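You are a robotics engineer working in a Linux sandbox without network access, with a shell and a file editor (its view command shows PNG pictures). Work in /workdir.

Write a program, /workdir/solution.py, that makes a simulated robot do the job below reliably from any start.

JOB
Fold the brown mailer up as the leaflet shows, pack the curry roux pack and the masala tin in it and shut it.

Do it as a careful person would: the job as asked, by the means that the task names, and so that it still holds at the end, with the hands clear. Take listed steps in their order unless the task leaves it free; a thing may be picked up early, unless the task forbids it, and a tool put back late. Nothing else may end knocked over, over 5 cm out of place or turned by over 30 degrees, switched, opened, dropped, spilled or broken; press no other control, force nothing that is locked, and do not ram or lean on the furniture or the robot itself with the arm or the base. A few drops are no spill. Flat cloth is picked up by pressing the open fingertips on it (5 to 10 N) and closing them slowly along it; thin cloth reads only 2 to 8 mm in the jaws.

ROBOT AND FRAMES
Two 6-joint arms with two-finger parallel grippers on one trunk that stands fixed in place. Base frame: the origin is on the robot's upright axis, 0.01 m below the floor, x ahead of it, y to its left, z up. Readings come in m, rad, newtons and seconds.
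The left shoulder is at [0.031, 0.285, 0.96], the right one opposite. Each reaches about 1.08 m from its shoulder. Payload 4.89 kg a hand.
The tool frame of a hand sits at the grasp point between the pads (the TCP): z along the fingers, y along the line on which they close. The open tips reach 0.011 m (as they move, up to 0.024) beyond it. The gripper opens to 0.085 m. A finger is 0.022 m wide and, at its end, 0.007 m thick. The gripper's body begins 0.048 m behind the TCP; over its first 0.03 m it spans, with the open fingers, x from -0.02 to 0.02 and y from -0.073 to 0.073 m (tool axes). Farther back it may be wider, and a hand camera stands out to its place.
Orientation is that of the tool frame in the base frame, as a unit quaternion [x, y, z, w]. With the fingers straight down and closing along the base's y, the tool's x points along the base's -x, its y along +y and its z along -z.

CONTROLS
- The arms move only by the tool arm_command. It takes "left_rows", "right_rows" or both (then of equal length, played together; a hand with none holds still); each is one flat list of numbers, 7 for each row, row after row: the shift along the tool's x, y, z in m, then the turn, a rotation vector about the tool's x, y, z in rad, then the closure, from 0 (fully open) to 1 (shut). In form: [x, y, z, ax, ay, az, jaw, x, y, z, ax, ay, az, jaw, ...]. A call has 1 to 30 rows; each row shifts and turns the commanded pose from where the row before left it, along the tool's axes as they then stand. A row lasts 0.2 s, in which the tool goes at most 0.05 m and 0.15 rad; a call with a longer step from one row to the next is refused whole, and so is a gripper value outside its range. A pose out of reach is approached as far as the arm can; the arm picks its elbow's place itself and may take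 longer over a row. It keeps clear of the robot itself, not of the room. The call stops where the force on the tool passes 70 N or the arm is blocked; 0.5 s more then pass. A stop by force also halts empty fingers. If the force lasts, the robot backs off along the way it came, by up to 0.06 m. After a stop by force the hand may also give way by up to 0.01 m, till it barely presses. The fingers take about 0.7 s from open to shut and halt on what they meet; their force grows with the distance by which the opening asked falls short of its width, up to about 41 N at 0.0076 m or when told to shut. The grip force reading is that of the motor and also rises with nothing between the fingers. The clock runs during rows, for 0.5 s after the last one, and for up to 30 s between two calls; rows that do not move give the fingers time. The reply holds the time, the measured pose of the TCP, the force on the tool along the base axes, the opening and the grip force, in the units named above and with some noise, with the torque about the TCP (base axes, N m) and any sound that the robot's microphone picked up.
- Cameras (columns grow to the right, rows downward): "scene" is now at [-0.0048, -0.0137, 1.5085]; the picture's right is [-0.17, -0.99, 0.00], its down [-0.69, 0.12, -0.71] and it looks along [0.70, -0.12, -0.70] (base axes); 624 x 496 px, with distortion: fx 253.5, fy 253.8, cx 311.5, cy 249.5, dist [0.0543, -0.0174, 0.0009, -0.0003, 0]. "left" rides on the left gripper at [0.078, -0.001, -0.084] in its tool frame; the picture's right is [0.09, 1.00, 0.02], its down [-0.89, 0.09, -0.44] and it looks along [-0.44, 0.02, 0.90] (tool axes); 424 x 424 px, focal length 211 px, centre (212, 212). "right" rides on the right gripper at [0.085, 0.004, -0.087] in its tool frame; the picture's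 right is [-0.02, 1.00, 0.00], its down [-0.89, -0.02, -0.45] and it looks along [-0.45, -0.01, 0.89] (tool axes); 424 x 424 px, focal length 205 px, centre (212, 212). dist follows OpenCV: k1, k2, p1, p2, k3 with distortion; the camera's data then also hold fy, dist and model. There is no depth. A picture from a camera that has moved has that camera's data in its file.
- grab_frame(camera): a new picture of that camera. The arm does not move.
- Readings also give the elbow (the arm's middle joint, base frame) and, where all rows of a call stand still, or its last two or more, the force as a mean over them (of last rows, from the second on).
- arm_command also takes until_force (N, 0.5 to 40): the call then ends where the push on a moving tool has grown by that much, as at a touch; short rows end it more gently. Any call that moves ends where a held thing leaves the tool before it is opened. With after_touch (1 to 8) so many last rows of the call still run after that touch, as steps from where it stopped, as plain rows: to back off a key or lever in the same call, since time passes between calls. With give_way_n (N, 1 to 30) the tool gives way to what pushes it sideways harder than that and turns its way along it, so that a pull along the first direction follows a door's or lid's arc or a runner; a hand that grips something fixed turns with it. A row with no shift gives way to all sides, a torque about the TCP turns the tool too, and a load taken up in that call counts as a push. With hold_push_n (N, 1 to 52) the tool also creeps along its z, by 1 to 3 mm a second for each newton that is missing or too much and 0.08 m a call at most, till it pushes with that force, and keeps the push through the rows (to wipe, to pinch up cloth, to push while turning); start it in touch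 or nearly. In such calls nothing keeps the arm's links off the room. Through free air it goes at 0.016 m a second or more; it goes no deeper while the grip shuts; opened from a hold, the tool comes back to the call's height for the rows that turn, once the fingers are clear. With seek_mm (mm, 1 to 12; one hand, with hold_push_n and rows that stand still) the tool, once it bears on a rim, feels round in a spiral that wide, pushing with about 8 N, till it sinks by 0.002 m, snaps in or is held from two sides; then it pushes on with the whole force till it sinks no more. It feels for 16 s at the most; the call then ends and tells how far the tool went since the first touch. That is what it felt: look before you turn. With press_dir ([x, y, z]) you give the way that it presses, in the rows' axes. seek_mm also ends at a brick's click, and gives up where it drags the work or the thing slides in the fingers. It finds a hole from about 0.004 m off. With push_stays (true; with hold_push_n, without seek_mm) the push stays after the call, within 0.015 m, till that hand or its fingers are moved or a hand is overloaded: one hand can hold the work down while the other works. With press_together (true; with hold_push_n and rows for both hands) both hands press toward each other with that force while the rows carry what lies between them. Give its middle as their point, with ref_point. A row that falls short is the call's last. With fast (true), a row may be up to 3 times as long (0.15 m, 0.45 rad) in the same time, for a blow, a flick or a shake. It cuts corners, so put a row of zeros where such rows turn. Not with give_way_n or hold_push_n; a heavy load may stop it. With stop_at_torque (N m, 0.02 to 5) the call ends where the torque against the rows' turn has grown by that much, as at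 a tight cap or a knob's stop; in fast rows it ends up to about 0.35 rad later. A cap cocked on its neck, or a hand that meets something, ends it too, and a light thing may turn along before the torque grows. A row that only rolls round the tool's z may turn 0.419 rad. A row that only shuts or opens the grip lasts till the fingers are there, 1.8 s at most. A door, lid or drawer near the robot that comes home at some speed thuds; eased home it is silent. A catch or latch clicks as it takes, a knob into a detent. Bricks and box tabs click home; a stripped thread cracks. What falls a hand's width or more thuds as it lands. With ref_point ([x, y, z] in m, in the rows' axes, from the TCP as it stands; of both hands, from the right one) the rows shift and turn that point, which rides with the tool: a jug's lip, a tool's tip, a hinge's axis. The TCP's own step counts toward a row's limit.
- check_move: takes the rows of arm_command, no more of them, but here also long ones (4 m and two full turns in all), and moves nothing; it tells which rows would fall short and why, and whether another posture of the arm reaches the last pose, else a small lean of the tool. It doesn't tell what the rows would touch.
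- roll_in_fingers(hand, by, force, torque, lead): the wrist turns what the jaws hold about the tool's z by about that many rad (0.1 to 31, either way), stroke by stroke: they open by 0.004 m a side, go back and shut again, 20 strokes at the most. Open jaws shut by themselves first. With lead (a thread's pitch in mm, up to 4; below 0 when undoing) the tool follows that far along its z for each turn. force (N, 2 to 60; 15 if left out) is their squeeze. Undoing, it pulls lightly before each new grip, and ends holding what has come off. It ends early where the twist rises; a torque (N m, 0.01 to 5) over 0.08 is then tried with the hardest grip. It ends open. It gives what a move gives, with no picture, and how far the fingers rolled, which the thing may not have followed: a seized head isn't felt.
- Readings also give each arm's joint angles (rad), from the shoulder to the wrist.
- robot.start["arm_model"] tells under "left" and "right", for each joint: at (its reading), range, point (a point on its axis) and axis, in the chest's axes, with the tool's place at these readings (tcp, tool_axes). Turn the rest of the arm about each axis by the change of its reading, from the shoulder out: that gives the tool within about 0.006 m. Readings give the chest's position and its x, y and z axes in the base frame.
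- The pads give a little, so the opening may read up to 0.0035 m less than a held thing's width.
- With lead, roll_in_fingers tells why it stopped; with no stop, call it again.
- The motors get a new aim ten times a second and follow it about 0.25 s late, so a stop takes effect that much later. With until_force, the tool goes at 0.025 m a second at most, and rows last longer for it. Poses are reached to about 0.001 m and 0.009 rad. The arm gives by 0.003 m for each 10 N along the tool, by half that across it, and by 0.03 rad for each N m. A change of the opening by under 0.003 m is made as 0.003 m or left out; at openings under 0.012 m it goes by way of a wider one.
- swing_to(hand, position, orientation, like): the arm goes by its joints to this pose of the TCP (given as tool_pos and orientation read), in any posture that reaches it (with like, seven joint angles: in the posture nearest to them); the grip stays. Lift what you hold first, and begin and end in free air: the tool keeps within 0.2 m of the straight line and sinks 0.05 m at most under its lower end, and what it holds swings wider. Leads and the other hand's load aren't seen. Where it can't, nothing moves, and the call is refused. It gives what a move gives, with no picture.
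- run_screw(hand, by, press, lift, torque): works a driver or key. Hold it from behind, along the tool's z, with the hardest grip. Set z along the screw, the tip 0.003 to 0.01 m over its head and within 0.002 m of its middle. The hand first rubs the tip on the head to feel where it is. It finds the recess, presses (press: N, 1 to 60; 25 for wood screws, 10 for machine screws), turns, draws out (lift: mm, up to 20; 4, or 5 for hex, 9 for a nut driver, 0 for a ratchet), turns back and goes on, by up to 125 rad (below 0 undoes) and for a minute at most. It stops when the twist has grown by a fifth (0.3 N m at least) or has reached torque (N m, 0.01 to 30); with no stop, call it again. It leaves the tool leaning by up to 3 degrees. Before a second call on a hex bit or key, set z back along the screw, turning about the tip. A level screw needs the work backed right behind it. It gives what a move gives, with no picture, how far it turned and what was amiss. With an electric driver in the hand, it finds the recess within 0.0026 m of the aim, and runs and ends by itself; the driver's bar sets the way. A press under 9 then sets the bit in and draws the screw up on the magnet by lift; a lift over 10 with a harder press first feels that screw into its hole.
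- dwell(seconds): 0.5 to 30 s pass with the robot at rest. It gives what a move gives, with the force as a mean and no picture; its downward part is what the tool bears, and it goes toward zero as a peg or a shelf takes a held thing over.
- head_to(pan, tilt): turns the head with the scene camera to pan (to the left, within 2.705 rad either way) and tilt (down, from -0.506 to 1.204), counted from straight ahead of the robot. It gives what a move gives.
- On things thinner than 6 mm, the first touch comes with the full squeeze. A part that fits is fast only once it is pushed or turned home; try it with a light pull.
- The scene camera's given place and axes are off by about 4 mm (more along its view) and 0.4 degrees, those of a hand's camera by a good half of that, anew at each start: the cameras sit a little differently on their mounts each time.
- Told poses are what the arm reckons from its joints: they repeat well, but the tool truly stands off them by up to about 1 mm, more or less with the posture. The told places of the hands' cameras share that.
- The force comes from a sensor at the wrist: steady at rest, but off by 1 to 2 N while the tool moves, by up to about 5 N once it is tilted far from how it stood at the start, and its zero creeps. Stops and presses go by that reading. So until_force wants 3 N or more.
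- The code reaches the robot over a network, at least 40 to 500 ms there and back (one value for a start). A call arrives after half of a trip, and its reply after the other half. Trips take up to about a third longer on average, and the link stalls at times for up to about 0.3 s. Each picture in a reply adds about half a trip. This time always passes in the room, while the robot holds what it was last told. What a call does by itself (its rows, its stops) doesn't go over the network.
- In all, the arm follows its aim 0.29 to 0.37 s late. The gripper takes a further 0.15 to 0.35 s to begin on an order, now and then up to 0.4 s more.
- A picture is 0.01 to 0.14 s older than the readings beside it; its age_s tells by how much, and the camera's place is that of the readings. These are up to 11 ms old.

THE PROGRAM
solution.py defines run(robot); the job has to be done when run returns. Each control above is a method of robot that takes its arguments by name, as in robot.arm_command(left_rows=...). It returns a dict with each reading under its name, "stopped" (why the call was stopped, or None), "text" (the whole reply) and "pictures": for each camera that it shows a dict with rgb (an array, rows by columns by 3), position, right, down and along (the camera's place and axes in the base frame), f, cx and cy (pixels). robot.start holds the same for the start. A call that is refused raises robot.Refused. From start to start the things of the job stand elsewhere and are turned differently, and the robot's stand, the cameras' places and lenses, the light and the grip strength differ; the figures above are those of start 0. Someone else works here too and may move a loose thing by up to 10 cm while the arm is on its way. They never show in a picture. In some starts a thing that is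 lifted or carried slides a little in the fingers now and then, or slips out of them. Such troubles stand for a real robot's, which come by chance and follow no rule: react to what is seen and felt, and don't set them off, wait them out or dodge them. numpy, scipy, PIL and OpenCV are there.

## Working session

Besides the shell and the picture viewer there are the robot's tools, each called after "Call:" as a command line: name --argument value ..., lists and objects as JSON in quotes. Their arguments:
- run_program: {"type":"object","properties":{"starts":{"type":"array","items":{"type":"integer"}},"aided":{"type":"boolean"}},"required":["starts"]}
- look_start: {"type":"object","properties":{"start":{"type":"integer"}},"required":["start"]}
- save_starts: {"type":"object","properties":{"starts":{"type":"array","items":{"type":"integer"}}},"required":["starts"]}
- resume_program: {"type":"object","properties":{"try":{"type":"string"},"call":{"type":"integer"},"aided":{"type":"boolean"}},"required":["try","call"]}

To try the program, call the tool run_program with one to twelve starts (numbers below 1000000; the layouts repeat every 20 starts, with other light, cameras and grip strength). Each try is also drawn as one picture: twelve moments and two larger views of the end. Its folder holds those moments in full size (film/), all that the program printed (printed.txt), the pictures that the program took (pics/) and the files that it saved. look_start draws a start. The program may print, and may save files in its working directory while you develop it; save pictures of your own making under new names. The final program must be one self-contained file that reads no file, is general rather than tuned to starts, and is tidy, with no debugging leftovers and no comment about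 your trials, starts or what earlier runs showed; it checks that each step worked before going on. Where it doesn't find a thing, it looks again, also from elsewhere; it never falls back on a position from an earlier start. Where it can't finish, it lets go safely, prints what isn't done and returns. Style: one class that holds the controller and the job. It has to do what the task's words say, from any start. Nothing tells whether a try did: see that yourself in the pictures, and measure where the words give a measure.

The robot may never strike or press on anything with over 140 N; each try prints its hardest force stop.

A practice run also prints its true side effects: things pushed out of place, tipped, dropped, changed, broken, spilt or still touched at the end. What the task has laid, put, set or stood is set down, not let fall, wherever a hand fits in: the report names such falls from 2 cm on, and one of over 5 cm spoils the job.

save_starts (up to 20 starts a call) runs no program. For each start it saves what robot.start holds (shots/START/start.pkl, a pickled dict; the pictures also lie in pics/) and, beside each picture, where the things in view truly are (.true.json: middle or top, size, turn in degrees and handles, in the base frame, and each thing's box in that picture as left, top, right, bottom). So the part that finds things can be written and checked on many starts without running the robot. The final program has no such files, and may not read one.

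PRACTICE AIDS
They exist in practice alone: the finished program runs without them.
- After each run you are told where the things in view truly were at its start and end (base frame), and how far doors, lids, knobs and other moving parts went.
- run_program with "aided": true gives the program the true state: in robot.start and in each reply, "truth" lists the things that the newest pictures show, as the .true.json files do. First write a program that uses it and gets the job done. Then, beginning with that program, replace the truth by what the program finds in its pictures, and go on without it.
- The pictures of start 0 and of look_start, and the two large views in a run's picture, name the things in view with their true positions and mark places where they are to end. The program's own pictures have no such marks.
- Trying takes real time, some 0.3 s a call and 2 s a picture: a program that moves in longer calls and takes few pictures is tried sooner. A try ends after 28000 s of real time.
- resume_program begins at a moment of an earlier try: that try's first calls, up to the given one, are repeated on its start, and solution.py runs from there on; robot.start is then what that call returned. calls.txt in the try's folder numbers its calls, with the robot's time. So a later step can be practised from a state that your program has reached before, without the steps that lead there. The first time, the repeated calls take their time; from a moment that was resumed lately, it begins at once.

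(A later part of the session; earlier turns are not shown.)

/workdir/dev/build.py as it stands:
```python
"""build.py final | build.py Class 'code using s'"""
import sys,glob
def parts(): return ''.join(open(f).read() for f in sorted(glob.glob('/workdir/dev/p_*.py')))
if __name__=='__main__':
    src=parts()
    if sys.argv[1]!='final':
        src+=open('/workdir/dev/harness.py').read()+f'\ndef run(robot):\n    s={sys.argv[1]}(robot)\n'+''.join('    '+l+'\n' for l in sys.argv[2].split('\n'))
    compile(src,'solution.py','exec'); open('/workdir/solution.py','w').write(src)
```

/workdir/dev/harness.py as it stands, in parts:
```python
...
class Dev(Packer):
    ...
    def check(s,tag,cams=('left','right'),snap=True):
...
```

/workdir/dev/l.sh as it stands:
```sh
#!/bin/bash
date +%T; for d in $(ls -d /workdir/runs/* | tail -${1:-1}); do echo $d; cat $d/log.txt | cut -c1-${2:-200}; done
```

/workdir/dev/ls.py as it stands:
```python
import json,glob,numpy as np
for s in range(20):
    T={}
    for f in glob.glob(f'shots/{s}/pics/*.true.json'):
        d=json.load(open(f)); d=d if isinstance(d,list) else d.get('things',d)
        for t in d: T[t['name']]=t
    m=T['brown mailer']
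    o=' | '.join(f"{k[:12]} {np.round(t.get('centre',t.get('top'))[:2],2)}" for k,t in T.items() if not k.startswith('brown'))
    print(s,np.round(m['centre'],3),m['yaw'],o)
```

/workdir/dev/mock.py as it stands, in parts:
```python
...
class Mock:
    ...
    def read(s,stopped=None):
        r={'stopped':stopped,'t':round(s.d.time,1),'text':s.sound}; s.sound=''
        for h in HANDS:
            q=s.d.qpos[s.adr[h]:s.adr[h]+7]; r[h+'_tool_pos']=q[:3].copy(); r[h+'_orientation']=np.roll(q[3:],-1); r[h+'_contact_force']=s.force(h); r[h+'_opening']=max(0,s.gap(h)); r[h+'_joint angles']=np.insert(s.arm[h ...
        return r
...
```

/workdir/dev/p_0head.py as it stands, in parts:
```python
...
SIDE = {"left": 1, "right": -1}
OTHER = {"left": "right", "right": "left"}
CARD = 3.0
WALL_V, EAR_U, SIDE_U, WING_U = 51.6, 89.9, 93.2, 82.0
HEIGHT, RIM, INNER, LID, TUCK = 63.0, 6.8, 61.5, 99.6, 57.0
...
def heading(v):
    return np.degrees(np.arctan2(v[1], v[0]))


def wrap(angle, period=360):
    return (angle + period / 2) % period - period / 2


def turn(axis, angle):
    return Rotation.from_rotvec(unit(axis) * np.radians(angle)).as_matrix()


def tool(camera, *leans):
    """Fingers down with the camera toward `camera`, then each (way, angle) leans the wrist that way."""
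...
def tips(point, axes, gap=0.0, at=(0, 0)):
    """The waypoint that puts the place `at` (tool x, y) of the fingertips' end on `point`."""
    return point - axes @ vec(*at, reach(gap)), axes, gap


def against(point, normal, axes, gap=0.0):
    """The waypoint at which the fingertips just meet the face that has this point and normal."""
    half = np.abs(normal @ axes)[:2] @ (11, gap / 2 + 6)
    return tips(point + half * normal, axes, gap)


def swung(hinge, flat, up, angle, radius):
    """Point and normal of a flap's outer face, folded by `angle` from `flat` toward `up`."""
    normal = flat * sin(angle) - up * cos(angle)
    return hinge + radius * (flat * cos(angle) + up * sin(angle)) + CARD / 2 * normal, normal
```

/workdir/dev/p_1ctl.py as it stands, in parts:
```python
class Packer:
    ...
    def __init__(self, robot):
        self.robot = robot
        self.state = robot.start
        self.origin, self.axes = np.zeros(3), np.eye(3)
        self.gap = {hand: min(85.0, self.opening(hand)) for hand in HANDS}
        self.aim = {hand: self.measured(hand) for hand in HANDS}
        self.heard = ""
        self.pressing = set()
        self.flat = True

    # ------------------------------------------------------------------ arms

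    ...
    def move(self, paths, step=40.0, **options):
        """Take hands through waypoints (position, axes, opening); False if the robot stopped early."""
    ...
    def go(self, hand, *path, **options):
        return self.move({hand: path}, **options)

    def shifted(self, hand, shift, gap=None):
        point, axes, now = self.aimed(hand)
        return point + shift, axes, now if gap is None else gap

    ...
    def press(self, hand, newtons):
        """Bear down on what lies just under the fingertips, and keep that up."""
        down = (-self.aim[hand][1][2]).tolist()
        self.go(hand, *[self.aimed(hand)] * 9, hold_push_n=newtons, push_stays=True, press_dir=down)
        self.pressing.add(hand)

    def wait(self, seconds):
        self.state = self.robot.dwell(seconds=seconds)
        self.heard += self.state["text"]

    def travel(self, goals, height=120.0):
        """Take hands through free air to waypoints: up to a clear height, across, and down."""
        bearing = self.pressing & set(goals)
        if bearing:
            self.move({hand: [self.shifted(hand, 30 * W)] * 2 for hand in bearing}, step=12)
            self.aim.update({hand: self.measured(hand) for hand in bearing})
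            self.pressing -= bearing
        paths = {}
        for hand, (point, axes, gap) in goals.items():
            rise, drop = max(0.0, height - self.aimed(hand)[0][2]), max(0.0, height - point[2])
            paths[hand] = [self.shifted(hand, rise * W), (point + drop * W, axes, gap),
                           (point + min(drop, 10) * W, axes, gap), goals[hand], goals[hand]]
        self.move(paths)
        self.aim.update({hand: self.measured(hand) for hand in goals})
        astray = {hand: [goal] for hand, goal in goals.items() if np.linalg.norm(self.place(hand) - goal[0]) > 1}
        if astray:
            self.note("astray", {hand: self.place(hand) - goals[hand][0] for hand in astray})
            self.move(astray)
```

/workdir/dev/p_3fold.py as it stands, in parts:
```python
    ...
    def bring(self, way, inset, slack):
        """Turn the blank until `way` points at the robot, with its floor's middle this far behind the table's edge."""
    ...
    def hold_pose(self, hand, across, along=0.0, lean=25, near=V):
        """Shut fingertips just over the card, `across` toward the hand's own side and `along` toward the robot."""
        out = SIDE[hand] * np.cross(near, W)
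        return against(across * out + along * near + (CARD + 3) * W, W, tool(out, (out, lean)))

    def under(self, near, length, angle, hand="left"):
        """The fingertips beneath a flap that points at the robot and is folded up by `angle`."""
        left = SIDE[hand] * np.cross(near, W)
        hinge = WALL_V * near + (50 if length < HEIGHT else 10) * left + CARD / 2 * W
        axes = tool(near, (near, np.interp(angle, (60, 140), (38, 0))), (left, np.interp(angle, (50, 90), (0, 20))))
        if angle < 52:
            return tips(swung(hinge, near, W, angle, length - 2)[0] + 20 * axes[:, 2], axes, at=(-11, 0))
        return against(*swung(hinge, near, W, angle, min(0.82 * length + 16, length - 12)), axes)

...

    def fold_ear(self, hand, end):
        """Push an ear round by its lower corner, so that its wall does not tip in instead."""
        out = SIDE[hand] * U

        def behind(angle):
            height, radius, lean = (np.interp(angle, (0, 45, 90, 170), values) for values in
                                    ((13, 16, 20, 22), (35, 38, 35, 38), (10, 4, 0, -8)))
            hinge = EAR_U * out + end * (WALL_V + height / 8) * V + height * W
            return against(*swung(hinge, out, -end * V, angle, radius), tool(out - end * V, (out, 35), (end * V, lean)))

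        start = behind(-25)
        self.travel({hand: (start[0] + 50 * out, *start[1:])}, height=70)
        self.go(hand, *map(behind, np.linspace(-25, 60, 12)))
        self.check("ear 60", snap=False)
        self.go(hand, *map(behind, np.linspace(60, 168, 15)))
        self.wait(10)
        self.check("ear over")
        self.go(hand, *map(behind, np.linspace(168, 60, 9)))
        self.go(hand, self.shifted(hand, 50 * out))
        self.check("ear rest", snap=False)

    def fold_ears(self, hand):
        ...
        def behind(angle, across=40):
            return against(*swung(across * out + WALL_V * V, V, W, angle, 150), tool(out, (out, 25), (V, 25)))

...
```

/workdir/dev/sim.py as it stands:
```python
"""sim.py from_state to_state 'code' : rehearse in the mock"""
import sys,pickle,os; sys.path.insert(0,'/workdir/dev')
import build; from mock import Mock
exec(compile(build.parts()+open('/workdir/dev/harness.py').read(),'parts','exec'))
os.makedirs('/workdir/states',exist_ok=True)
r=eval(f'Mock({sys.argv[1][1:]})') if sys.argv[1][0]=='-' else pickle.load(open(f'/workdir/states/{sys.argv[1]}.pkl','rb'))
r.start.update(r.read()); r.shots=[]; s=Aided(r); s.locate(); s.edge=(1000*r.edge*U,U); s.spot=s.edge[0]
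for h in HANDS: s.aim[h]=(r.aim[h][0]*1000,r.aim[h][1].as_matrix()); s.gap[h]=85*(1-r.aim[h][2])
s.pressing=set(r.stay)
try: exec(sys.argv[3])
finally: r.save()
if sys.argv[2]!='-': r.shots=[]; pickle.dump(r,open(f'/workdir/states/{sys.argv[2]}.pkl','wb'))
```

View /workdir/pics/a.png

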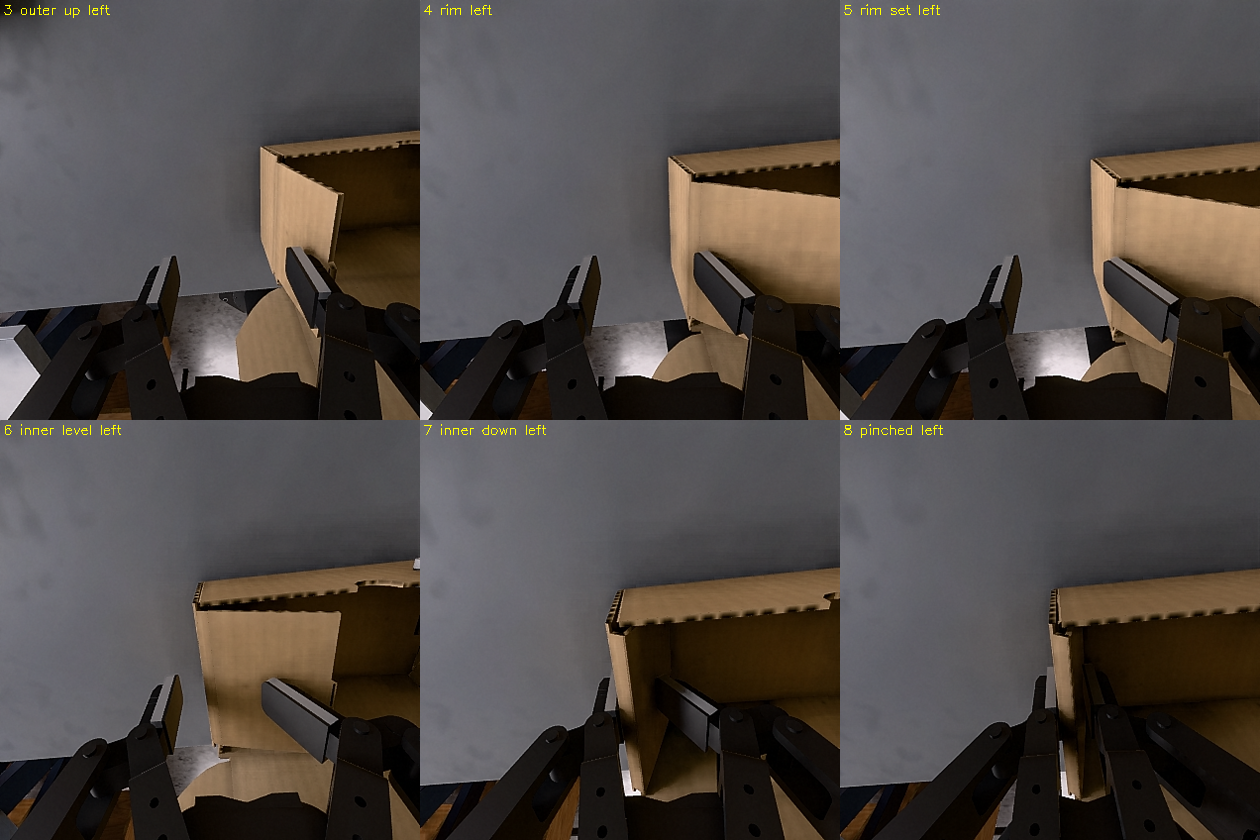

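```bash
cd /workdir
python3 dev/ls.py | head -22
python3 dev/build.py Aided 's.setup(); s.bring(-V,55,9); s.lift_flap(-V,HEIGHT-1,138,-40); s.check("138",("left",))
for a in (142,146,150,154,158,162):
    s.go("left",s.under(-V,HEIGHT-1,a),step=2); s.check(str(a),("left",))
    if np.linalg.norm(s.force("left"))>45 or s.T["front wall"]["now"]>152: break
for k in range(3): s.wait(7); s.check("held",("left",))
s.sweep(-V,HEIGHT-1,138,55); s.check("rest",("left",)); s.wait(20); s.check("rest",("left",))'
```

```text
0 [0.708 0.024 0.751] -97.0 curry roux p [0.94 0.22] | masala tin [ 0.79 -0.36]
1 [0.792 0.099 0.747] -114.0 curry roux p [1.05 0.37] | masala tin [ 0.86 -0.26]
2 [0.755 0.059 0.748] -122.0 curry roux p [1.  0.5] | masala tin [ 0.99 -0.17]
3 [ 0.831 -0.018  0.744] 121.0 curry roux p [0.9  0.22] | masala tin [ 0.93 -0.35] | lid [0.33 0.88] | onion jar [0.33 0.88]
4 [0.739 0.112 0.737] -76.0 curry roux p [0.92 0.38] | masala tin [ 0.95 -0.2 ]
5 [ 0.882 -0.16   0.737] 99.0 curry roux p [0.96 0.2 ] | masala tin [ 0.91 -0.43]
6 [ 0.781 -0.068  0.736] 97.0 curry roux p [1.02 0.33] | masala tin [ 0.88 -0.34]
7 [0.753 0.076 0.742] -86.0 curry roux p [0.98 0.39] | masala tin [ 0.91 -0.11]
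8 [0.828 0.026 0.748] 61.0 curry roux p [0.79 0.4 ] | masala tin [ 0.98 -0.15]
9 [0.706 0.019 0.732] -89.0 curry roux p [0.93 0.27] | masala tin [ 0.86 -0.23]
10 [0.75  0.082 0.748] -139.0 curry roux p [1.01 0.27] | masala tin [ 0.76 -0.27]
11 [ 0.799 -0.044  0.732] 35.0 curry roux p [0.87 0.48] | masala tin [ 1.03 -0.27]
12 [ 0.75  -0.112  0.75 ] -112.0 curry roux p [0.94 0.18] | masala tin [ 0.98 -0.37]
13 [ 0.807 -0.195  0.744] -162.0 curry roux p [0.85 0.13] | masala tin [ 0.82 -0.58]
14 [ 0.845 -0.208  0.737] 147.0 curry roux p [0.97 0.06] | masala tin [ 0.83 -0.57]
15 [ 0.788 -0.212  0.737] -125.0 curry roux p [0.9  0.08] | masala tin [ 0.83 -0.45]
16 [ 0.758 -0.045  0.738] -72.0 curry roux p [0.96 0.32] | masala tin [ 0.87 -0.3 ]
17 [0.859 0.063 0.749] 86.0 curry roux p [1.03 0.41] | masala tin [ 0.95 -0.32] | onion jar [0.31 0.95]
18 [0.708 0.088 0.74 ] -78.0 curry roux p [0.79 0.34] | masala tin [ 0.88 -0.15]
19 [ 0.771 -0.048  0.742] 149.0 curry roux p [0.94 0.22] | masala tin [ 0.74 -0.4 ]
```

Call:
run_program --starts '[7]' --aided true

```text
start 7: the program ran to its end; ended at 88 s after 37 calls; force stops 0; side effects: order box is still touched; picture: runs/021_start7/film.png
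truly, at the start (base frame, m): brown mailer middle [0.753, 0.076, 0.742], turned -86.0 degrees; curry roux pack middle [0.983, 0.39, 0.75], turned 91.0 degrees; brown mailer inside top [0.757, 0.077, 0.744], turned -86.0 degrees; masala tin middle [0.907, -0.109, 0.749], turned -24.0 degrees; brown mailer right inner wall middle [0.767, -0.117, 0.742], turned to -0.0 degrees (shut 90.0, open 0.0); brown mailer right wall top middle [0.764, -0.083, 0.742], turned to -0.0 degrees (shut 90.0, open 0.0); brown mailer left inner wall middle [0.738, 0.27, 0.742], turned to -0.0 degrees (shut 90.0, open 0.0); brown mailer right front ear middle [0.679, -0.042, 0.742], turned to -0.0 degrees (shut 90.0, open 0.0); brown mailer right outer wall middle [0.762, -0.048, 0.742], turned to -0.0 degrees (shut 90.0, open 0.0); brown mailer left wall top middle [0.741, 0.236, 0.742], turned to -0.0 degrees (shut 90.0, open 0.0); brown mailer left front ear middle [0.663, 0.183, 0.742], turned to -0.0 degrees (shut 90.0, open 0.0); brown mailer left outer wall middle [0.744, 0.201, 0.742], turned to -0.0 degrees (shut 90.0, open 0.0); brown mailer right back ear middle [0.842, -0.03, 0.742], turned to 0.0 degrees (shut 90.0, open 0.0); brown mailer left back ear middle [0.826, 0.195, 0.742], turned to 0.0 degrees (shut 90.0, open 0.0); brown mailer front wall middle [0.67, 0.07, 0.742], turned to 0.0 degrees (shut 90.0, open 0.0); brown mailer right lid wing middle [0.924, -0.016, 0.742], turned to 0.0 degrees (shut 90.0, open 0.0)
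truly, at the end (base frame, m): brown mailer middle [0.67, 0.006, 0.742], turned -82.0 degrees; curry roux pack middle [0.983, 0.39, 0.75], turned 91.0 degrees; brown mailer inside top [0.674, 0.007, 0.744], turned -82.0 degrees; brown mailer back wall middle [0.752, 0.017, 0.742], turned to 0.0 degrees (shut 90.0, open 0.0); brown mailer left front ear middle [0.593, 0.105, 0.773], turned to -34.1 degrees (shut 90.0, open 0.0); brown mailer front wall middle [0.62, -0.001, 0.773], turned to 93.3 degrees (shut 90.0, open 0.0); brown mailer right back ear middle [0.766, -0.094, 0.742], turned to 0.2 degrees (shut 90.0, open 0.0); brown mailer right outer wall middle [0.686, -0.118, 0.742], turned to 0.0 degrees (shut 90.0, open 0.0); brown mailer lid middle [0.833, 0.028, 0.742], turned to -0.0 degrees (shut 90.0, open 0.0); brown mailer left back ear middle [0.735, 0.129, 0.742], turned to 0.1 degrees (shut 90.0, open 0.0); brown mailer right front ear middle [0.622, -0.11, 0.773], turned to -34.1 degrees (shut 90.0, open 0.0); brown mailer left outer wall middle [0.653, 0.13, 0.742], turned to 0.0 degrees (shut 90.0, open 0.0); brown mailer right wall top middle [0.691, -0.152, 0.742], turned to -0.0 degrees (shut 90.0, open 0.0); brown mailer left wall top middle [0.648, 0.165, 0.742], turned to -0.0 degrees (shut 90.0, open 0.0); brown mailer left lid wing middle [0.818, 0.132, 0.742], turned to 0.0 degrees (shut 90.0, open 0.0); brown mailer left inner wall middle [0.644, 0.198, 0.742], turned to -0.0 degrees (shut 90.0, open 0.0)
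truly, parts that move: brown mailer right inner wall turns from 90 (shut) to 0 (open) degrees: -0 at the start, -0 to -0 on the way, 0 at the end; brown mailer right wall top turns from 90 (shut) to 0 (open) degrees: -0 at the start, -0 to -0 on the way, -0 at the end; brown mailer left inner wall turns from 90 (shut) to 0 (open) degrees: -0 at the start, -0 to -0 on the way, -0 at the end; brown mailer right front ear turns from 90 (shut) to 0 (open) degrees: -0 at the start, -61.3 to -0 on the way, -34.1 at the end; brown mailer right outer wall turns from 90 (shut) to 0 (open) degrees: -0 at the start, -0 to 0.1 on the way, 0 at the end; brown mailer left wall top turns from 90 (shut) to 0 (open) degrees: -0 at the start, -0 to -0 on the way, -0 at the end; brown mailer left front ear turns from 90 (shut) to 0 (open) degrees: -0 at the start, -61.3 to -0 on the way, -34.1 at the end; brown mailer left outer wall turns from 90 (shut) to 0 (open) degrees: -0 at the start, -0 to 0.1 on the way, 0 at the end
```

```bash
cd /workdir && dev/l.sh | grep -v astray
```

```text
13:22:48
/workdir/runs/021_start7
    frame [752.6  76.5 741. ] -85.84992067639357
    shove left [-97.4 -75.6  -0. ] [-1.8  3.2  6.9]
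[13.5] 1 shoved:  | [-3.3 12.1  1. ] yaw 5 tilt 0 Fl [ 0.2  0.2 -0.4] Fr [ 0.5 -0.2 -0.8] gaps 0.0 0.0
[29.1] 2 138: F=132 | [-1.1  2.5  1. ] yaw -1 tilt 0 Fl [ 1.3 -3.   0.6] Fr [ 2.4 -3.3 28.6] gaps 0.0 0.0
[30.7] 3 142: F=136 lfe=-3 rfe=-3 | [-1.1  2.5  1. ] yaw -1 tilt 0 Fl [-0.8 -4.6  2.5] Fr [ 1.9 -2.8 27.9] gaps 0.0 0.0
[32.3] 4 146: F=140 lfe=-9 rfe=-9 | [-1.1  2.5  1. ] yaw -1 tilt 0 Fl [ 1.6 -5.5  3.5] Fr [ 2.1 -2.8 28.3] gaps 0.0 0.0
[33.9] 5 150: F=142 lfe=-16 rfe=-16 | [-1.1  2.5  1. ] yaw -1 tilt 0 Fl [ 0.8 -6.6  5. ] Fr [ 2.4 -2.4 28.4] gaps 0.0 0.0
[35.5] 6 154: F=146 lfe=-25 rfe=-25 | [-1.1  2.5  1. ] yaw -1 tilt 0 Fl [-0.4 -8.7  6.1] Fr [ 2.1 -3.3 30.2] gaps 0.0 0.0
[37.1] 7 158: F=150 lfe=-37 rfe=-37 | [-1.1  2.5  1. ] yaw -1 tilt 0 Fl [-0.5 -9.3  8.5] Fr [ 2.  -2.9 30.1] gaps 0.0 0.0
[38.8] 8 162: F=155 lfe=-58 rfe=-58 | [-1.1  2.5  1. ] yaw -1 tilt 0 Fl [ 0.8 -6.4  6.2] Fr [ 2.2 -2.9 30.3] gaps 0.0 0.0
[46.6] 9 held: lfe=-61 rfe=-61 | [-1.1  2.5  1. ] yaw -1 tilt 0 Fl [ 0.8 -5.1  4.9] Fr [ 2.2 -2.6 30.2] gaps 0.0 0.0
[54.5] 10 held:  | [-1.1  2.5  1. ] yaw -1 tilt 0 Fl [ 1.3 -4.2  4.8] Fr [ 2.2 -2.3 30.1] gaps 0.0 0.0
[62.4] 11 held:  | [-0.9  3.5  1. ] yaw -1 tilt 0 Fl [ 0.6 -4.   5.2] Fr [ 1.8 -1.9 30.4] gaps 0.0 0.0
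[67.3] 12 rest: F=93 lfe=-34 rfe=-34 | [-0.9  3.5  1. ] yaw -1 tilt 0 Fl [0.2 1.3 0.3] Fr [ 1.9 -2.1 30.7] gaps 0.0 0.0
[88.2] 13 rest:  | [-0.9  3.5  1. ] yaw -1 tilt 0 Fl [0.4 0.7 0.2] Fr [ 1.7 -1.6 30.3] gaps 0.0 0.0
```

```bash
cd /workdir
python3 - <<'E'
src=open('/workdir/dev/p_3fold.py').read()
a=src.index('    def under(');b=src.index('    def fold_ear(')
new='''    def under(self, near, length, angle):
        """The left fingertips beneath a wall that points at the robot and is folded up by `angle`."""
        left = np.cross(near, W)
        across = 45 if length < HEIGHT else np.interp(angle, (90, 130), (10, -45))
        hinge = WALL_V * near + across * left + CARD / 2 * W
        axes = tool(near, (near, np.interp(angle, (60, 150), (38, 0))), (left, np.interp(angle, (50, 90), (0, 20))))
        if angle < 52:
            return tips(swung(hinge, near, W, angle, length - 2)[0] + 20 * axes[:, 2], axes, at=(-11, 0))
        radius = min(length - 11, np.interp(angle, (90, 128, 158), (196, 56, 44)))
        return against(*swung(hinge, near, W, angle, radius), axes)

    def lift_flap(self, near, length, angle, along):
        """Hold the floor down and fold the wall that hangs over the table's edge up from below."""
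        start = self.under(near, length, -2)
        self.travel({"right": self.hold_pose("right", 0, along, near=near), "left": (start[0] + 35 * near, *start[1:])})
        self.press("right", 30)
        self.go("left", (start[0] + 8 * near, *start[1:]))
        self.sweep(near, length, -2, angle)

    def sweep(self, near, length, first, last):
        self.go("left", *[self.under(near, length, a) for a in np.linspace(first, last, 2 + abs(last - first) // 5)])

    def raise_front(self):
        self.bring(-V, 55, 9)
        self.lift_flap(-V, HEIGHT - 1, 158, -40)
        self.flat = False
        self.wait(15)
        self.check("front over", ("left",))
        self.sweep(-V, HEIGHT - 1, 158, 70)
        self.go("left", self.shifted("left", -15 * V))
        self.check("front rest", ("left",))

    def raise_back(self):
        length = HEIGHT + LID + TUCK
        self.bring(V, 125, 4)
        self.lift_flap(V, length, 90, -8)
        self.sweep(V, length, 90, 25)
        self.travel({"right": self.hold_pose("right", 145, 10, 42)}, height=50)
        self.press("right", 30)
        self.sweep(V, length, 25, 158)
        self.wait(15)
        self.check("back over")
        self.sweep(V, length, 158, 70)
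        self.go("left", self.shifted("left", 200 * U + 30 * W))

'''
src=src[:a]+new+src[b:]
src=src.replace('''        start = behind(-25)
        self.travel({hand: (start[0] + 50 * out, *start[1:])}, height=70)
        self.go(hand, *map(behind, np.linspace(-25, 60, 12)))
        self.check("ear 60", snap=False)
        self.go(hand, *map(behind, np.linspace(60, 168, 15)))
        self.wait(10)
        self.check("ear over")
''','''        start = behind(-50)
        self.travel({hand: (start[0] + 60 * out, *start[1:])}, height=70)
        self.go(hand, *map(behind, np.linspace(-50, 168, 28)))
        self.wait(10)
        self.check("ear over", (hand,))
''').replace('''        self.check("ear rest", snap=False)
''','')
open('/workdir/dev/p_3fold.py','w').write(src)
E
python3 dev/sim.py '-c=(.685,0,.735),yaw=-90,edge=.63' a 's.raise_front(); s.raise_back(); s.check("a")' | cut -c1-250;  python3 dev/sim.py a b 's.fold_ears("left"); s.fold_ears("right"); s.check("b")' | cut -c1-250
```

```text
[14.1] front over: F=145 lfe=-10 rfe=-10 | [-1.3  2.3  1.5] yaw -2 tilt 0 Fl [-0.4 -4.2 33.2] Fr [-0.4  5.8 29.9] gaps 0.0 0.0
        l+pad|Fwall:32 l-pad|Fwall:13 lFear|base:179 louter|lFear:41 r+pad|base:29 r-pad|base:16 rFear|base:179 router|rFear:41 {'arms': 160}
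[18.6] front rest: F=86 lfe=0 rfe=0 | [-1.4  2.2  1.5] yaw -2 tilt 0 Fl [0. 0. 0.] Fr [-0.4  4.8 29.9] gaps 0.0 0.0
        l+pad|Fwall:29 lFear|base:185 louter|lFear:16 r+pad|base:18 r-pad|base:17 rFear|base:185 router|rFear:16 {'arms': 160}
    carried [-0.   0.  -0.1] 2.646753611483277
[34.5] carried:  | [-3.   0.2  1.5] yaw 0 tilt 0 Fl [0. 0. 0.] Fr [0. 0. 0.] gaps 0.0 50.0
        r+pad|Fwall:41 r-pad|Fwall:43 {'arms': 239, 'right UNREACHED': 913, 'right q': [0.29, 0.73, 1.49, 2.22, 1.57, -0.05]}
[59.8] back over: B=145 lbe=-11 rbe=-11 LT=1 lid=7 tuck=1 | [-0.2 -1.5  1.6] yaw -1 tilt 0 Fl [ 2.8  1.8 38.9] Fr [-0.6 -0.3 31.8] gaps 0.0 0.0
        l+pad|Bwall:37 l+pad|lid:3 l+pad|tuck flap:2 l-pad|tuck flap:2 lBear|base:234 louter|lBear:36 r+pad|base:21 r+pad|louter:25 r-coupler|Fwall:0 r-pad|base:19 r-pad|louter:25 rBear|base:234 router|rBear:35 {'arms': 203}
[65.2] a: B=86 lbe=0 rbe=0 | [-0.  -4.3  1.5] yaw -2 tilt 0 Fl [0. 0. 0.] Fr [-0.2 -0.2 39.6] gaps 0.0 0.0
        l+pad|Bwall:33 l+pad|lid:2 lBear|base:233 louter|lBear:10 r+pad|louter:19 r-pad|louter:21 rBear|base:233 router|rBear:10 {'arms': 241}
[81.1] ear over: F=82 B=75 rbe=163 lid=6 rw=4 tuck=1 | [-0.7 -0.2  1.5] yaw 0 tilt 0 Fl [ 0.1 -1.   1.2] Fr [-2.1  0.  29.8] gaps 0.0 0.0
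        l+coupler|rlid wing:9 l+pad|rBear:3 l-pad|rBear:2 lbody|rlid wing:4 lpalm|rlid wing:3 r+coupler|lid:3 r+pad|base:26 r+pad|louter:1 r-coupler|Fwall:1 r-pad|base:24 r-pad|louter:1 {'arms': 216}
[93.8] ear over: F=78 B=86 rfe=162 rbe=96 | [-0.6 -0.8  1.5] yaw -1 tilt 0 Fl [0.3 1.3 1. ] Fr [-1.4 -0.5 30.2] gaps 0.0 0.0
        l+pad|rFear:2 l-pad|rBear:1 l-pad|rFear:3 r+pad|base:24 r-coupler|Fwall:3 r-pad|base:25 {'arms': 214}
[111.4] ear over: F=86 B=76 rfe=95 lbe=160 lw=3 | [1.5 0.9 1.6] yaw -1 tilt 0 Fl [ 3.6  1.  30.1] Fr [-0.4 -1.1  0.6] gaps 0.0 0.0
        l+pad|base:17 l+pad|rFear:2 l-coupler|lid:3 l-pad|base:16 l-pad|rFear:1 r+pad|base:19 r+pad|lBear:2 r-coupler|Fwall:1 r-coupler|llid wing:13 r-pad|base:17 r-pad|lBear:3 {'arms': 206}
[124.0] ear over: F=75 B=84 lfe=165 lbe=94 | [1.4 0.9 1.5] yaw -1 tilt 0 Fl [ 3.1  0.9 30.2] Fr [-0.8  1.1 -0.1] gaps 0.0 0.0
        l+coupler|Fwall:0 l+pad|base:15 l-pad|base:16 r+pad|lBear:1 r+pad|lFear:3 r-pad|lBear:0 r-pad|lFear:2 {'arms': 205}
[126.7] b: F=86 lfe=97 | [1.4 0.9 1.5] yaw -1 tilt 0 Fl [ 2.9  0.8 30.1] Fr [0. 0. 0.] gaps 0.0 0.0
        l+pad|base:15 l-pad|base:16 r-pad|lFear:1 {'arms': 205}
```

```bash
cd /workdir && python3 - <<'E'
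src=open('/workdir/dev/p_3fold.py').read()
a=src.index('    def fold_ear(')
new='''    def front_grip(self, hand, tilt=0.0, gap=0.0, up=0.0):
        """The fingers astride the front wall, with the box tipped back by `tilt`."""
        out, pivot, swing = SIDE[hand] * U, WALL_V * V, turn(U, -tilt)
        point = pivot + swing @ (45 * out - 2 * WALL_V * V + (36 + up) * W)
        return (*tips(point, swing @ tool(out, (out, 15)))[:2], gap)

    def hold_front(self, hand):
        """Hand the box over to this hand, which holds it by its front wall."""
        other = OTHER[hand]
        out = SIDE[other] * U
        self.let_go()
        self.travel({hand: self.front_grip(hand, gap=55, up=60), other: (190 * out - 30 * V + 120 * W, tool(out, (out, 35)), 0)})
        self.locate()
        self.go(hand, *[self.front_grip(hand, gap=gap) for gap in (55, 25, 0, 0)], self.front_grip(hand, up=-3))
        self.holder = hand

    def let_go(self):
        if self.holder:
            self.go(self.holder, *[self.front_grip(self.holder, gap=gap, up=up) for gap, up in ((0, 0), (40, 0), (40, 70))])
            self.holder = None

    def fold_ear(self, hand, end):
        """Push an ear round by its lower corner, so that its wall does not tip in instead."""
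        out = SIDE[hand] * U

        def behind(angle):
            height, radius, lean = (np.interp(angle, (0, 45, 90, 170), values) for values in
                                    ((13, 16, 20, 22), (35, 38, 35, 38), (10, 2, -6, -17)))
            hinge = EAR_U * out + end * (WALL_V + height / 20) * V + height * W
            return against(*swung(hinge, out, -end * V, angle, radius), tool(out - end * V, (out, 38), (end * V, lean)))

        start = behind(-50)
        self.travel({hand: (start[0] + 60 * out, *start[1:])}, height=70)
        self.go(hand, *map(behind, np.linspace(-50, 168, 28)))
        self.wait(10)
        self.check("ear over", (hand,))
        self.go(hand, *map(behind, np.linspace(168, 60, 9)))
        self.go(hand, self.shifted(hand, 50 * out))

    def fold_ears(self, hand):
        self.hold_front(OTHER[hand])
        for end in (1, -1):
            self.fold_ear(hand, end)

    def roll_side(self, hand):
        """Stand a side wall up, roll its inner wall over the ears and pinch it until the tab clicks in."""
        holder, out = OTHER[hand], SIDE[hand] * U
        foot, top = SIDE_U * out + CARD / 2 * W, (SIDE_U - 5) * out + (HEIGHT + 2) * W

        def inner_finger(point, gap=0.0):
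            roll = np.interp(point @ out, (100, 220), (0, 0.3))
            return tips(point, tool(roll * out - V), gap, at=(0, SIDE[hand] * (gap / 2 + 3)))

        def edge(angle):
            return swung(foot, out, W, angle, HEIGHT + RIM + INNER - 1)[0]

        def beneath(angle):
            axes = tool(out, (out, 33))
            return tips(edge(angle) - 32 * V + 21 * axes[:, 2] + np.interp(angle, (14, 25), (6, 0)) * out, axes, at=(-11, 0))

        def behind(angle, across=40):
            return against(*swung(across * out + WALL_V * V, V, W, angle, 150), tool(out, (out, 25), (V, 25)))

        if self.holder != holder:
            self.hold_front(holder)
        start = beneath(14)
        self.travel({hand: (start[0] + 35 * out, *start[1:])}, height=70)
        self.go(holder, *[self.front_grip(holder, a) for a in np.linspace(0, 22, 7)])
        self.go(hand, start, step=8)
        self.move({hand: [beneath(a) for a in np.linspace(14, 20, 8)],
                   holder: [self.front_grip(holder, a) for a in np.linspace(22, 0, 7)] + [self.front_grip(holder, up=-4)]})
        self.go(hand, *map(beneath, np.linspace(20, 80, 13)), *map(beneath, np.linspace(80, 25, 7)))
        self.go(hand, self.shifted(hand, 30 * out), behind(60, 200))
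        self.go(hand, *map(behind, (60, 70, 80, 90, 97, 97, 80, 70)), behind(70, 200), step=20)
        self.go(hand, inner_finger(edge(25) + 40 * out + 20 * W), inner_finger(edge(25) + 30 * out - 17 * W))
        self.go(hand, *[inner_finger(edge(a) + 6 * out - 17 * W) for a in np.linspace(25, 90, 14)], step=12)
        self.check("outer up", (hand,))
        self.go(hand, *[inner_finger(swung(foot + HEIGHT * W, W, -out, a, radius)[0] + 2 * out) for a, radius in
                        ((15, 40), (28, 25), (35, 15), (50, 12), (70, 9), (90, 7))], step=3)
        self.check("rim", (hand,))
        self.go(hand, self.shifted(hand, -8 * W), step=2)
        self.wait(10)
        self.check("rim set", (hand,))
        self.go(hand, self.shifted(hand, 7 * W - 12 * out), inner_finger(swung(top, W, -out, 87, 48)[0]), step=4)
        self.go(hand, *[inner_finger(swung(top, W, -out, 85, 48)[0], gap) for gap in np.linspace(0, 66, 12)])
        self.check("inner level", (hand,))
        self.go(hand, *[inner_finger(swung(top, W, -out, a, 48)[0], gap)
                        for a, gap in ((105, 62), (120, 54), (135, 44), (145, 36))], step=4)
        self.check("inner down", (hand,))
        self.go(hand, tips((SIDE_U - RIM / 2) * out + 24 * W, tool(-V), 10), step=2)
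        self.go(hand, self.shifted(hand, 0, 0))
        self.check("pinched", (hand,))
        if getattr(self, "STOP", 0): return
        self.go(hand, self.shifted(hand, 0, 30), self.shifted(hand, 70 * W, 30))
        self.check("side done", (hand,))
'''
open('/workdir/dev/p_3fold.py','w').write(src[:a]+new)
s=open('/workdir/dev/p_1ctl.py').read().replace("        self.flat = True\n","        self.flat = True\n        self.holder = None\n")
s=s.replace('''            paths[hand] = [self.shifted(hand, rise * W), (point + drop * W, axes, gap),
''','''            start = self.shifted(hand, rise * W)
            first, last = (wrap(heading(self.axes @ r[:, 0]) - 180 + 20 * SIDE[hand]) for r in (start[1], axes))
            halfway = (start[0] + point + drop * W) / 2, turn(W, (last - first) / 2) @ start[1], gap
            paths[hand] = [start, halfway, (point + drop * W, axes, gap),
''')
open('/workdir/dev/p_1ctl.py','w').write(s)
E
python3 dev/sim.py a b 's.fold_ears("left"); s.fold_ears("right"); s.check("b")' | cut -c1-250;python3 dev/sim.py b c 's.holder="left"; s.roll_side("right"); s.roll_side("left"); s.let_go()' | cut -c1-250
```

```text
[80.7] ear over: F=90 B=75 rbe=157 lid=6 tuck=1 | [-3.7  0.4  1.8] yaw 0 tilt 0 Fl [ 0.1 -1.2  0.8] Fr [0.  0.7 0.2] gaps 0.0 2.7
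        l+coupler|rlid wing:9 l+pad|rBear:4 l-pad|rBear:3 r+pad|Fwall:65 r+pad|louter:1 r-pad|Fwall:64 r-pad|louter:1 {'arms': 227}
[94.0] ear over: B=86 rfe=165 rbe=92 | [-6.1 -0.7  2.5] yaw 0 tilt 1 Fl [0.5 1.2 0.1] Fr [-0.8 -1.8 -0.3] gaps 0.0 2.6
        l+pad|rBear:0 l+pad|rFear:2 l-pad|rBear:1 l-pad|rFear:11 r+pad|Fwall:183 r-pad|Fwall:165 {'arms': 226}
[111.7] ear over: B=72 rfe=97 lbe=153 | [5.6 0.7 2.2] yaw 0 tilt 1 Fl [-1.4  0.8  0.5] Fr [0. 0. 0.] gaps 2.5 0.0
        l+pad|Fwall:55 l+pad|rFear:2 l-follower|rBear:2 l-pad|Fwall:55 l-pad|rFear:0 r+pad|Fwall:43 r+pad|lBear:3 r-coupler|llid wing:1 r-pad|Fwall:44 r-pad|lBear:4 {'arms': 226}
[125.0] ear over: B=86 lfe=151 lbe=90 | [20.8 -1.2  2.1] yaw 0 tilt 1 Fl [ 0.3 -4.  -1.4] Fr [0.1 3.7 1.2] gaps 2.6 0.4
        l+pad|Fwall:132 l-pad|Fwall:127 r+pad|lFear:4 r-pad|lFear:5 {'arms': 226}
[127.7] b: lfe=88 | [20.9  0.1  2.1] yaw 0 tilt 1 Fl [ 0.1 -0.1 -0.1] Fr [0. 0. 0.] gaps 2.7 0.0
        l+pad|Fwall:46 l-pad|Fwall:46 r-pad|lFear:2 {'arms': 226}
[153.3] outer up: F=90 B=86 lfe=88 rfe=97 lbe=90 rbe=92 lid=6 tuck=1 | [20.8 -0.   1.6] yaw 0 tilt 0 Fl [ 0.1 -0.1 -0.1] Fr [0. 0. 0.] gaps 2.7 0.0
        l+pad|Fwall:47 l-pad|Fwall:46 lBear|base:1 rBear|base:0 {'arms': 206}
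[158.1] rim:  | [20.8 -0.   1.6] yaw 0 tilt 0 Fl [ 0.1 -0.1 -0.1] Fr [0. 0. 0.] gaps 2.7 2.7
        l+pad|Fwall:40 l-pad|Fwall:40 {'arms': 182}
[159.9] rim set:  | [20.8 -0.   1.6] yaw 0 tilt 0 Fl [ 0.1 -0.1 -0.1] Fr [0. 0. 0.] gaps 2.6 0.0
        l+pad|Fwall:40 l-pad|Fwall:40 {'arms': 181}
[165.5] inner level:  | [20.8 -0.   1.6] yaw 0 tilt 0 Fl [ 0.1 -0.1 -0.1] Fr [0. 0. 0.] gaps 2.6 66.1
        l+pad|Fwall:40 l-pad|Fwall:40 {'arms': 140}
[168.2] inner down:  | [20.8 -0.   1.6] yaw 0 tilt 0 Fl [ 0.1 -0.1 -0.1] Fr [0. 0. 0.] gaps 2.7 35.9
        l+pad|Fwall:40 l-pad|Fwall:40 {'arms': 164}
[169.9] pinched: B=87 lfe=64 lbe=64 | [20.5 -0.1  1.7] yaw 0 tilt 0 Fl [-0.6  1.5  1.4] Fr [ 0.2 -0.5  0.8] gaps 2.6 3.1
        l+pad|Fwall:41 l-pad|Fwall:41 r+pad|lBear:14 r+pad|lFear:27 r-pad|lBear:14 r-pad|lFear:30 {'arms': 170}
[170.8] side done: B=86 lfe=88 lbe=90 | [20.7  0.   1.7] yaw 0 tilt 0 Fl [-0.  -0.1 -0.1] Fr [0. 0. 0.] gaps 2.7 30.0
        l+pad|Fwall:48 l-pad|Fwall:48 {'arms': 177}
[201.7] outer up: RO=81 RT=8 RI=7 | [-1.3  0.   1.6] yaw 0 tilt 0 Fl [0.8 0.5 0.5] Fr [-2.5 -0.1  9.5] gaps 0.0 2.6
        l+pad|Fwall:40 l+pad|rinner:2 l-pad|Fwall:40 l-pad|rinner:5 lBear|base:2 r+pad|Fwall:64 r-pad|Fwall:64 rBear|base:1 {'arms': 177}
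[206.5] rim: rbe=95 RO=91 RT=20 RI=8 | [-2.8 -0.5  1.5] yaw 0 tilt 0 Fl [ 9.7 -0.6 16.2] Fr [-5.8 -3.9 11.1] gaps 0.0 2.5
        l+coupler|rinner:1 l+pad|rinner:16 l+pad|rwall top:10 r+pad|Fwall:45 r-pad|Fwall:47 router|rBear:2 router|rFear:11 {'arms': 182}
[208.2] rim set: rfe=94 RT=28 RI=5 | [-2.8 -0.8  1.4] yaw 0 tilt 0 Fl [ 7.8 -2.2 39.4] Fr [-3.6 -2.2 15.1] gaps 0.0 2.6
        l+coupler|rinner:1 l+pad|rinner:18 l+pad|rwall top:38 r+pad|Fwall:42 r-pad|Fwall:42 router|rBear:1 router|rFear:11 {'arms': 181}
[213.9] inner level: rfe=97 rbe=92 RO=82 RT=83 RI=12 | [-1.4  0.   1.5] yaw 0 tilt 0 Fl [-0.1 -0.8  1.2] Fr [-2.1 -0.1  8.5] gaps 66.2 2.6
        l+pad|rinner:7 l+pad|rwall top:33 l-pad|rinner:3 r+pad|Fwall:58 r-pad|Fwall:58 router|rBear:1 router|rFear:12 {'arms': 140}
[216.6] inner down: B=87 rfe=93 rbe=91 RO=89 RT=100 RI=47 | [ 0.3 -0.2  1.5] yaw 0 tilt 0 Fl [-1.7 -0.5  3.2] Fr [ 2.3 -0.1  8. ] gaps 36.2 2.6
        l+pad|rinner:6 r+pad|Fwall:47 r-pad|Fwall:45 rinner|rBear:14 rinner|rFear:9 rwall top|rBear:7 rwall top|rFear:7 {'arms': 164}
    t 217.8 TEXT ['click']
[218.2] pinched: B=86 rfe=90 rbe=90 RT=93 RI=87 | [-0.3 -0.2  1.6] yaw 0 tilt 0 Fl [-4.9 -0.4  2.7] Fr [ 1.  -0.2  8.3] gaps 9.2 2.7
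        l+pad|rinner:38 l-pad|router:39 r+pad|Fwall:43 r-pad|Fwall:44 rinner|base:4 rinner|rBear:2 rinner|rFear:2 rwall top|rBear:5 rwall top|rFear:6 {'arms': 170, 'right CLICK': 1}
[219.2] side done: RI=86 | [-0.3 -0.2  1.6] yaw 0 tilt 0 Fl [0. 0. 0.] Fr [ 0.4 -0.6  8. ] gaps 30.0 2.6
        r+pad|Fwall:40 r-pad|Fwall:41 rinner|base:2 rinner|rBear:0 rinner|rFear:1 {'arms': 177}
```

```bash
cd /workdir && python3 - <<'E'
src=open('/workdir/dev/p_3fold.py').read()
src=src.replace('''((15, 40), (28, 25), (35, 15), (50, 12), (70, 9), (90, 7))], step=3)
        self.check("rim", (hand,))
        self.go(hand, self.shifted(hand, -8 * W), step=2)
        self.wait(10)
''','''((15, 40), (28, 29), (40, 23), (60, 21), (80, 20), (104, 20))], step=3)
        self.wait(8)
''').replace("self.go(hand, self.shifted(hand, 7 * W - 12 * out), inner_finger(","self.go(hand, inner_finger(")
open('/workdir/dev/p_3fold.py','w').write(src)
E
python3 dev/sim.py b c 's.holder="left"; s.roll_side("left"); s.roll_side("right"); s.let_go()' | cut -c1-250 | grep -v '^        '
python3 dev/build.py Aided 's.setup(); s.raise_front(); s.raise_back(); s.fold_ears("left"); s.fold_ears("right"); s.roll_side("right"); s.roll_side("left"); s.let_go(); s.check("box",("left","right","scene"))'
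```

```text
[158.1] outer up: F=90 B=86 lfe=88 rfe=97 lbe=90 rbe=92 RO=81 RT=7 RI=6 lid=6 tuck=1 | [-1.  -0.   1.6] yaw 0 tilt 0 Fl [ 0.7 -0.5  0.1] Fr [-1.8 -0.1  9.8] gaps 0.0 2.6
[163.6] rim set: rfe=94 rbe=89 RO=87 RT=96 RI=10 | [-0.3 -0.1  1.5] yaw 0 tilt 0 Fl [-4.6 -2.9 12.1] Fr [-0.   0.  10.5] gaps 0.3 2.6
[168.3] inner level: rfe=97 rbe=92 RO=16 RT=102 RI=14 | [-0.4 -0.1  1.5] yaw 0 tilt 0 Fl [-0.5 -1.7  2.5] Fr [ 0.4 -0.2  8.4] gaps 66.2 2.6
[171.0] inner down: B=81 rfe=122 rbe=110 RO=13 RT=143 RI=15 | [-1.  -0.1  1.6] yaw 0 tilt 0 Fl [ 1.1 -1.3  2.8] Fr [-1.3 -0.7  8.3] gaps 36.2 2.7
[172.6] pinched: rfe=107 rbe=93 RO=4 RT=145 RI=17 | [-0.4  1.1  1.5] yaw 0 tilt 0 Fl [-0.7 -4.5  6.6] Fr [1.  6.8 7.6] gaps 0.0 2.6
[173.6] side done: B=86 rfe=97 RO=52 RT=79 RI=8 | [-0.3  0.2  1.6] yaw 0 tilt 0 Fl [0. 0. 0.] Fr [2.2 0.1 6.4] gaps 30.0 2.7
[204.4] outer up: LO=81 LT=8 LI=7 | [1.6 0.1 1.6] yaw 0 tilt 0 Fl [ 2.7 -0.1  8.5] Fr [-0.8 -0.2  0.7] gaps 2.6 0.0
[210.0] rim set: lbe=89 LO=85 LT=95 LI=10 | [ 1.2 -0.2  1.5] yaw 0 tilt 0 Fl [ 0.1 -0.4  6.8] Fr [ 2.3 -2.1 10.5] gaps 2.6 1.8
[214.7] inner level: lbe=90 LO=43 LT=86 LI=11 | [ 1.3 -0.   1.6] yaw 0 tilt 0 Fl [ 0.7 -0.2  6.3] Fr [-0.3 -0.6  1.9] gaps 2.6 66.2
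[217.3] inner down: F=93 B=84 lfe=120 lbe=100 LO=19 LT=125 LI=15 | [ 6.2 -0.7  1.4] yaw -1 tilt 0 Fl [15.2  2.4 -0.3] Fr [ 1.1  4.1 54. ] gaps 3.2 37.4
[219.0] pinched: B=86 lfe=91 lbe=89 LO=13 LT=129 LI=16 | [ 3.1 -3.1  1.5] yaw 1 tilt 0 Fl [ 7.1 -2.8  3.4] Fr [ 4.9  9.2 64.6] gaps 3.2 2.5
[219.9] side done: F=90 lfe=88 lbe=90 LO=51 LT=69 LI=7 | [ 2.  -0.4  1.6] yaw 0 tilt 0 Fl [ 1.6 -0.7  6. ] Fr [0. 0. 0.] gaps 2.7 30.0
```

Call:
run_program --starts '[7]' --aided true

```text
start 7: the program ran to its end; ended at 397 s after 139 calls; force stops 0; side effects: none; picture: runs/022_start7/film.png
truly, at the start (base frame, m): brown mailer middle [0.753, 0.076, 0.742], turned -86.0 degrees; curry roux pack middle [0.983, 0.39, 0.75], turned 91.0 degrees; brown mailer inside top [0.757, 0.077, 0.744], turned -86.0 degrees; masala tin middle [0.907, -0.109, 0.749], turned -24.0 degrees; brown mailer right inner wall middle [0.767, -0.117, 0.742], turned to -0.0 degrees (shut 90.0, open 0.0); brown mailer right wall top middle [0.764, -0.083, 0.742], turned to -0.0 degrees (shut 90.0, open 0.0); brown mailer left inner wall middle [0.738, 0.27, 0.742], turned to -0.0 degrees (shut 90.0, open 0.0); brown mailer right front ear middle [0.679, -0.042, 0.742], turned to -0.0 degrees (shut 90.0, open 0.0); brown mailer right outer wall middle [0.762, -0.048, 0.742], turned to -0.0 degrees (shut 90.0, open 0.0); brown mailer left wall top middle [0.741, 0.236, 0.742], turned to -0.0 degrees (shut 90.0, open 0.0); brown mailer left front ear middle [0.663, 0.183, 0.742], turned to -0.0 degrees (shut 90.0, open 0.0); brown mailer left outer wall middle [0.744, 0.201, 0.742], turned to -0.0 degrees (shut 90.0, open 0.0); brown mailer right back ear middle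 [0.842, -0.03, 0.742], turned to 0.0 degrees (shut 90.0, open 0.0); brown mailer left back ear middle [0.826, 0.195, 0.742], turned to 0.0 degrees (shut 90.0, open 0.0); brown mailer front wall middle [0.67, 0.07, 0.742], turned to 0.0 degrees (shut 90.0, open 0.0); brown mailer right lid wing middle [0.924, -0.016, 0.742], turned to 0.0 degrees (shut 90.0, open 0.0)
truly, at the end (base frame, m): brown mailer middle [0.724, 0.003, 0.742], turned 90.0 degrees; curry roux pack middle [0.983, 0.39, 0.75], turned 91.0 degrees; brown mailer inside top [0.72, 0.003, 0.744], turned 90.0 degrees; masala tin middle [0.941, -0.099, 0.749], turned -56.0 degrees; brown mailer right inner wall middle [0.725, 0.106, 0.809], turned to 65.9 degrees (shut 90.0, open 0.0); brown mailer right lid wing middle [0.664, 0.101, 0.853], turned to 46.4 degrees (shut 90.0, open 0.0); brown mailer right wall top middle [0.725, 0.135, 0.795], turned to 42.6 degrees (shut 90.0, open 0.0); brown mailer right front ear middle [0.754, 0.092, 0.773], turned to 90.8 degrees (shut 90.0, open 0.0); brown mailer right back ear middle [0.685, 0.094, 0.778], turned to 85.4 degrees (shut 90.0, open 0.0); brown mailer left inner wall middle [0.724, -0.1, 0.807], turned to 64.9 degrees (shut 90.0, open 0.0); brown mailer right outer wall middle [0.725, 0.116, 0.767], turned to 51.5 degrees (shut 90.0, open 0.0); brown mailer left front ear middle [0.753, -0.087, 0.773], turned to 90.0 degrees (shut 90.0, open 0.0); brown mailer front wall middle [0.776, 0.002, 0.773], turned to 89.4 degrees (shut 90.0, open 0.0); brown mailer lid middle [0.646, 0.003, 0.851], turned to 12.9 degrees (shut 90.0, open 0.0); brown mailer left wall top middle [0.724, -0.13, 0.795], turned to 46.5 degrees (shut 90.0, open 0.0); brown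 mailer left outer wall middle [0.724, -0.11, 0.767], turned to 51.4 degrees (shut 90.0, open 0.0)
truly, parts that move: brown mailer right inner wall turns from 90 (shut) to 0 (open) degrees: -0 at the start, -0 to 121.4 on the way, 65.9 at the end; brown mailer right wall top turns from 90 (shut) to 0 (open) degrees: -0 at the start, -0 to 76.7 on the way, 42.6 at the end; brown mailer left inner wall turns from 90 (shut) to 0 (open) degrees: -0 at the start, -0 to 122.2 on the way, 64.9 at the end; brown mailer right front ear turns from 90 (shut) to 0 (open) degrees: -0 at the start, -36.1 to 167.8 on the way, 90.8 at the end; brown mailer right outer wall turns from 90 (shut) to 0 (open) degrees: -0 at the start, -0 to 90.7 on the way, 51.5 at the end; brown mailer left wall top turns from 90 (shut) to 0 (open) degrees: -0 at the start, -0 to 89.5 on the way, 46.5 at the end; brown mailer left front ear turns from 90 (shut) to 0 (open) degrees: -0 at the start, -36.1 to 165.9 on the way, 90 at the end; brown mailer left outer wall turns from 90 (shut) to 0 (open) degrees: -0 at the start, -0.1 to 90.4 on the way, 51.4 at the end
```

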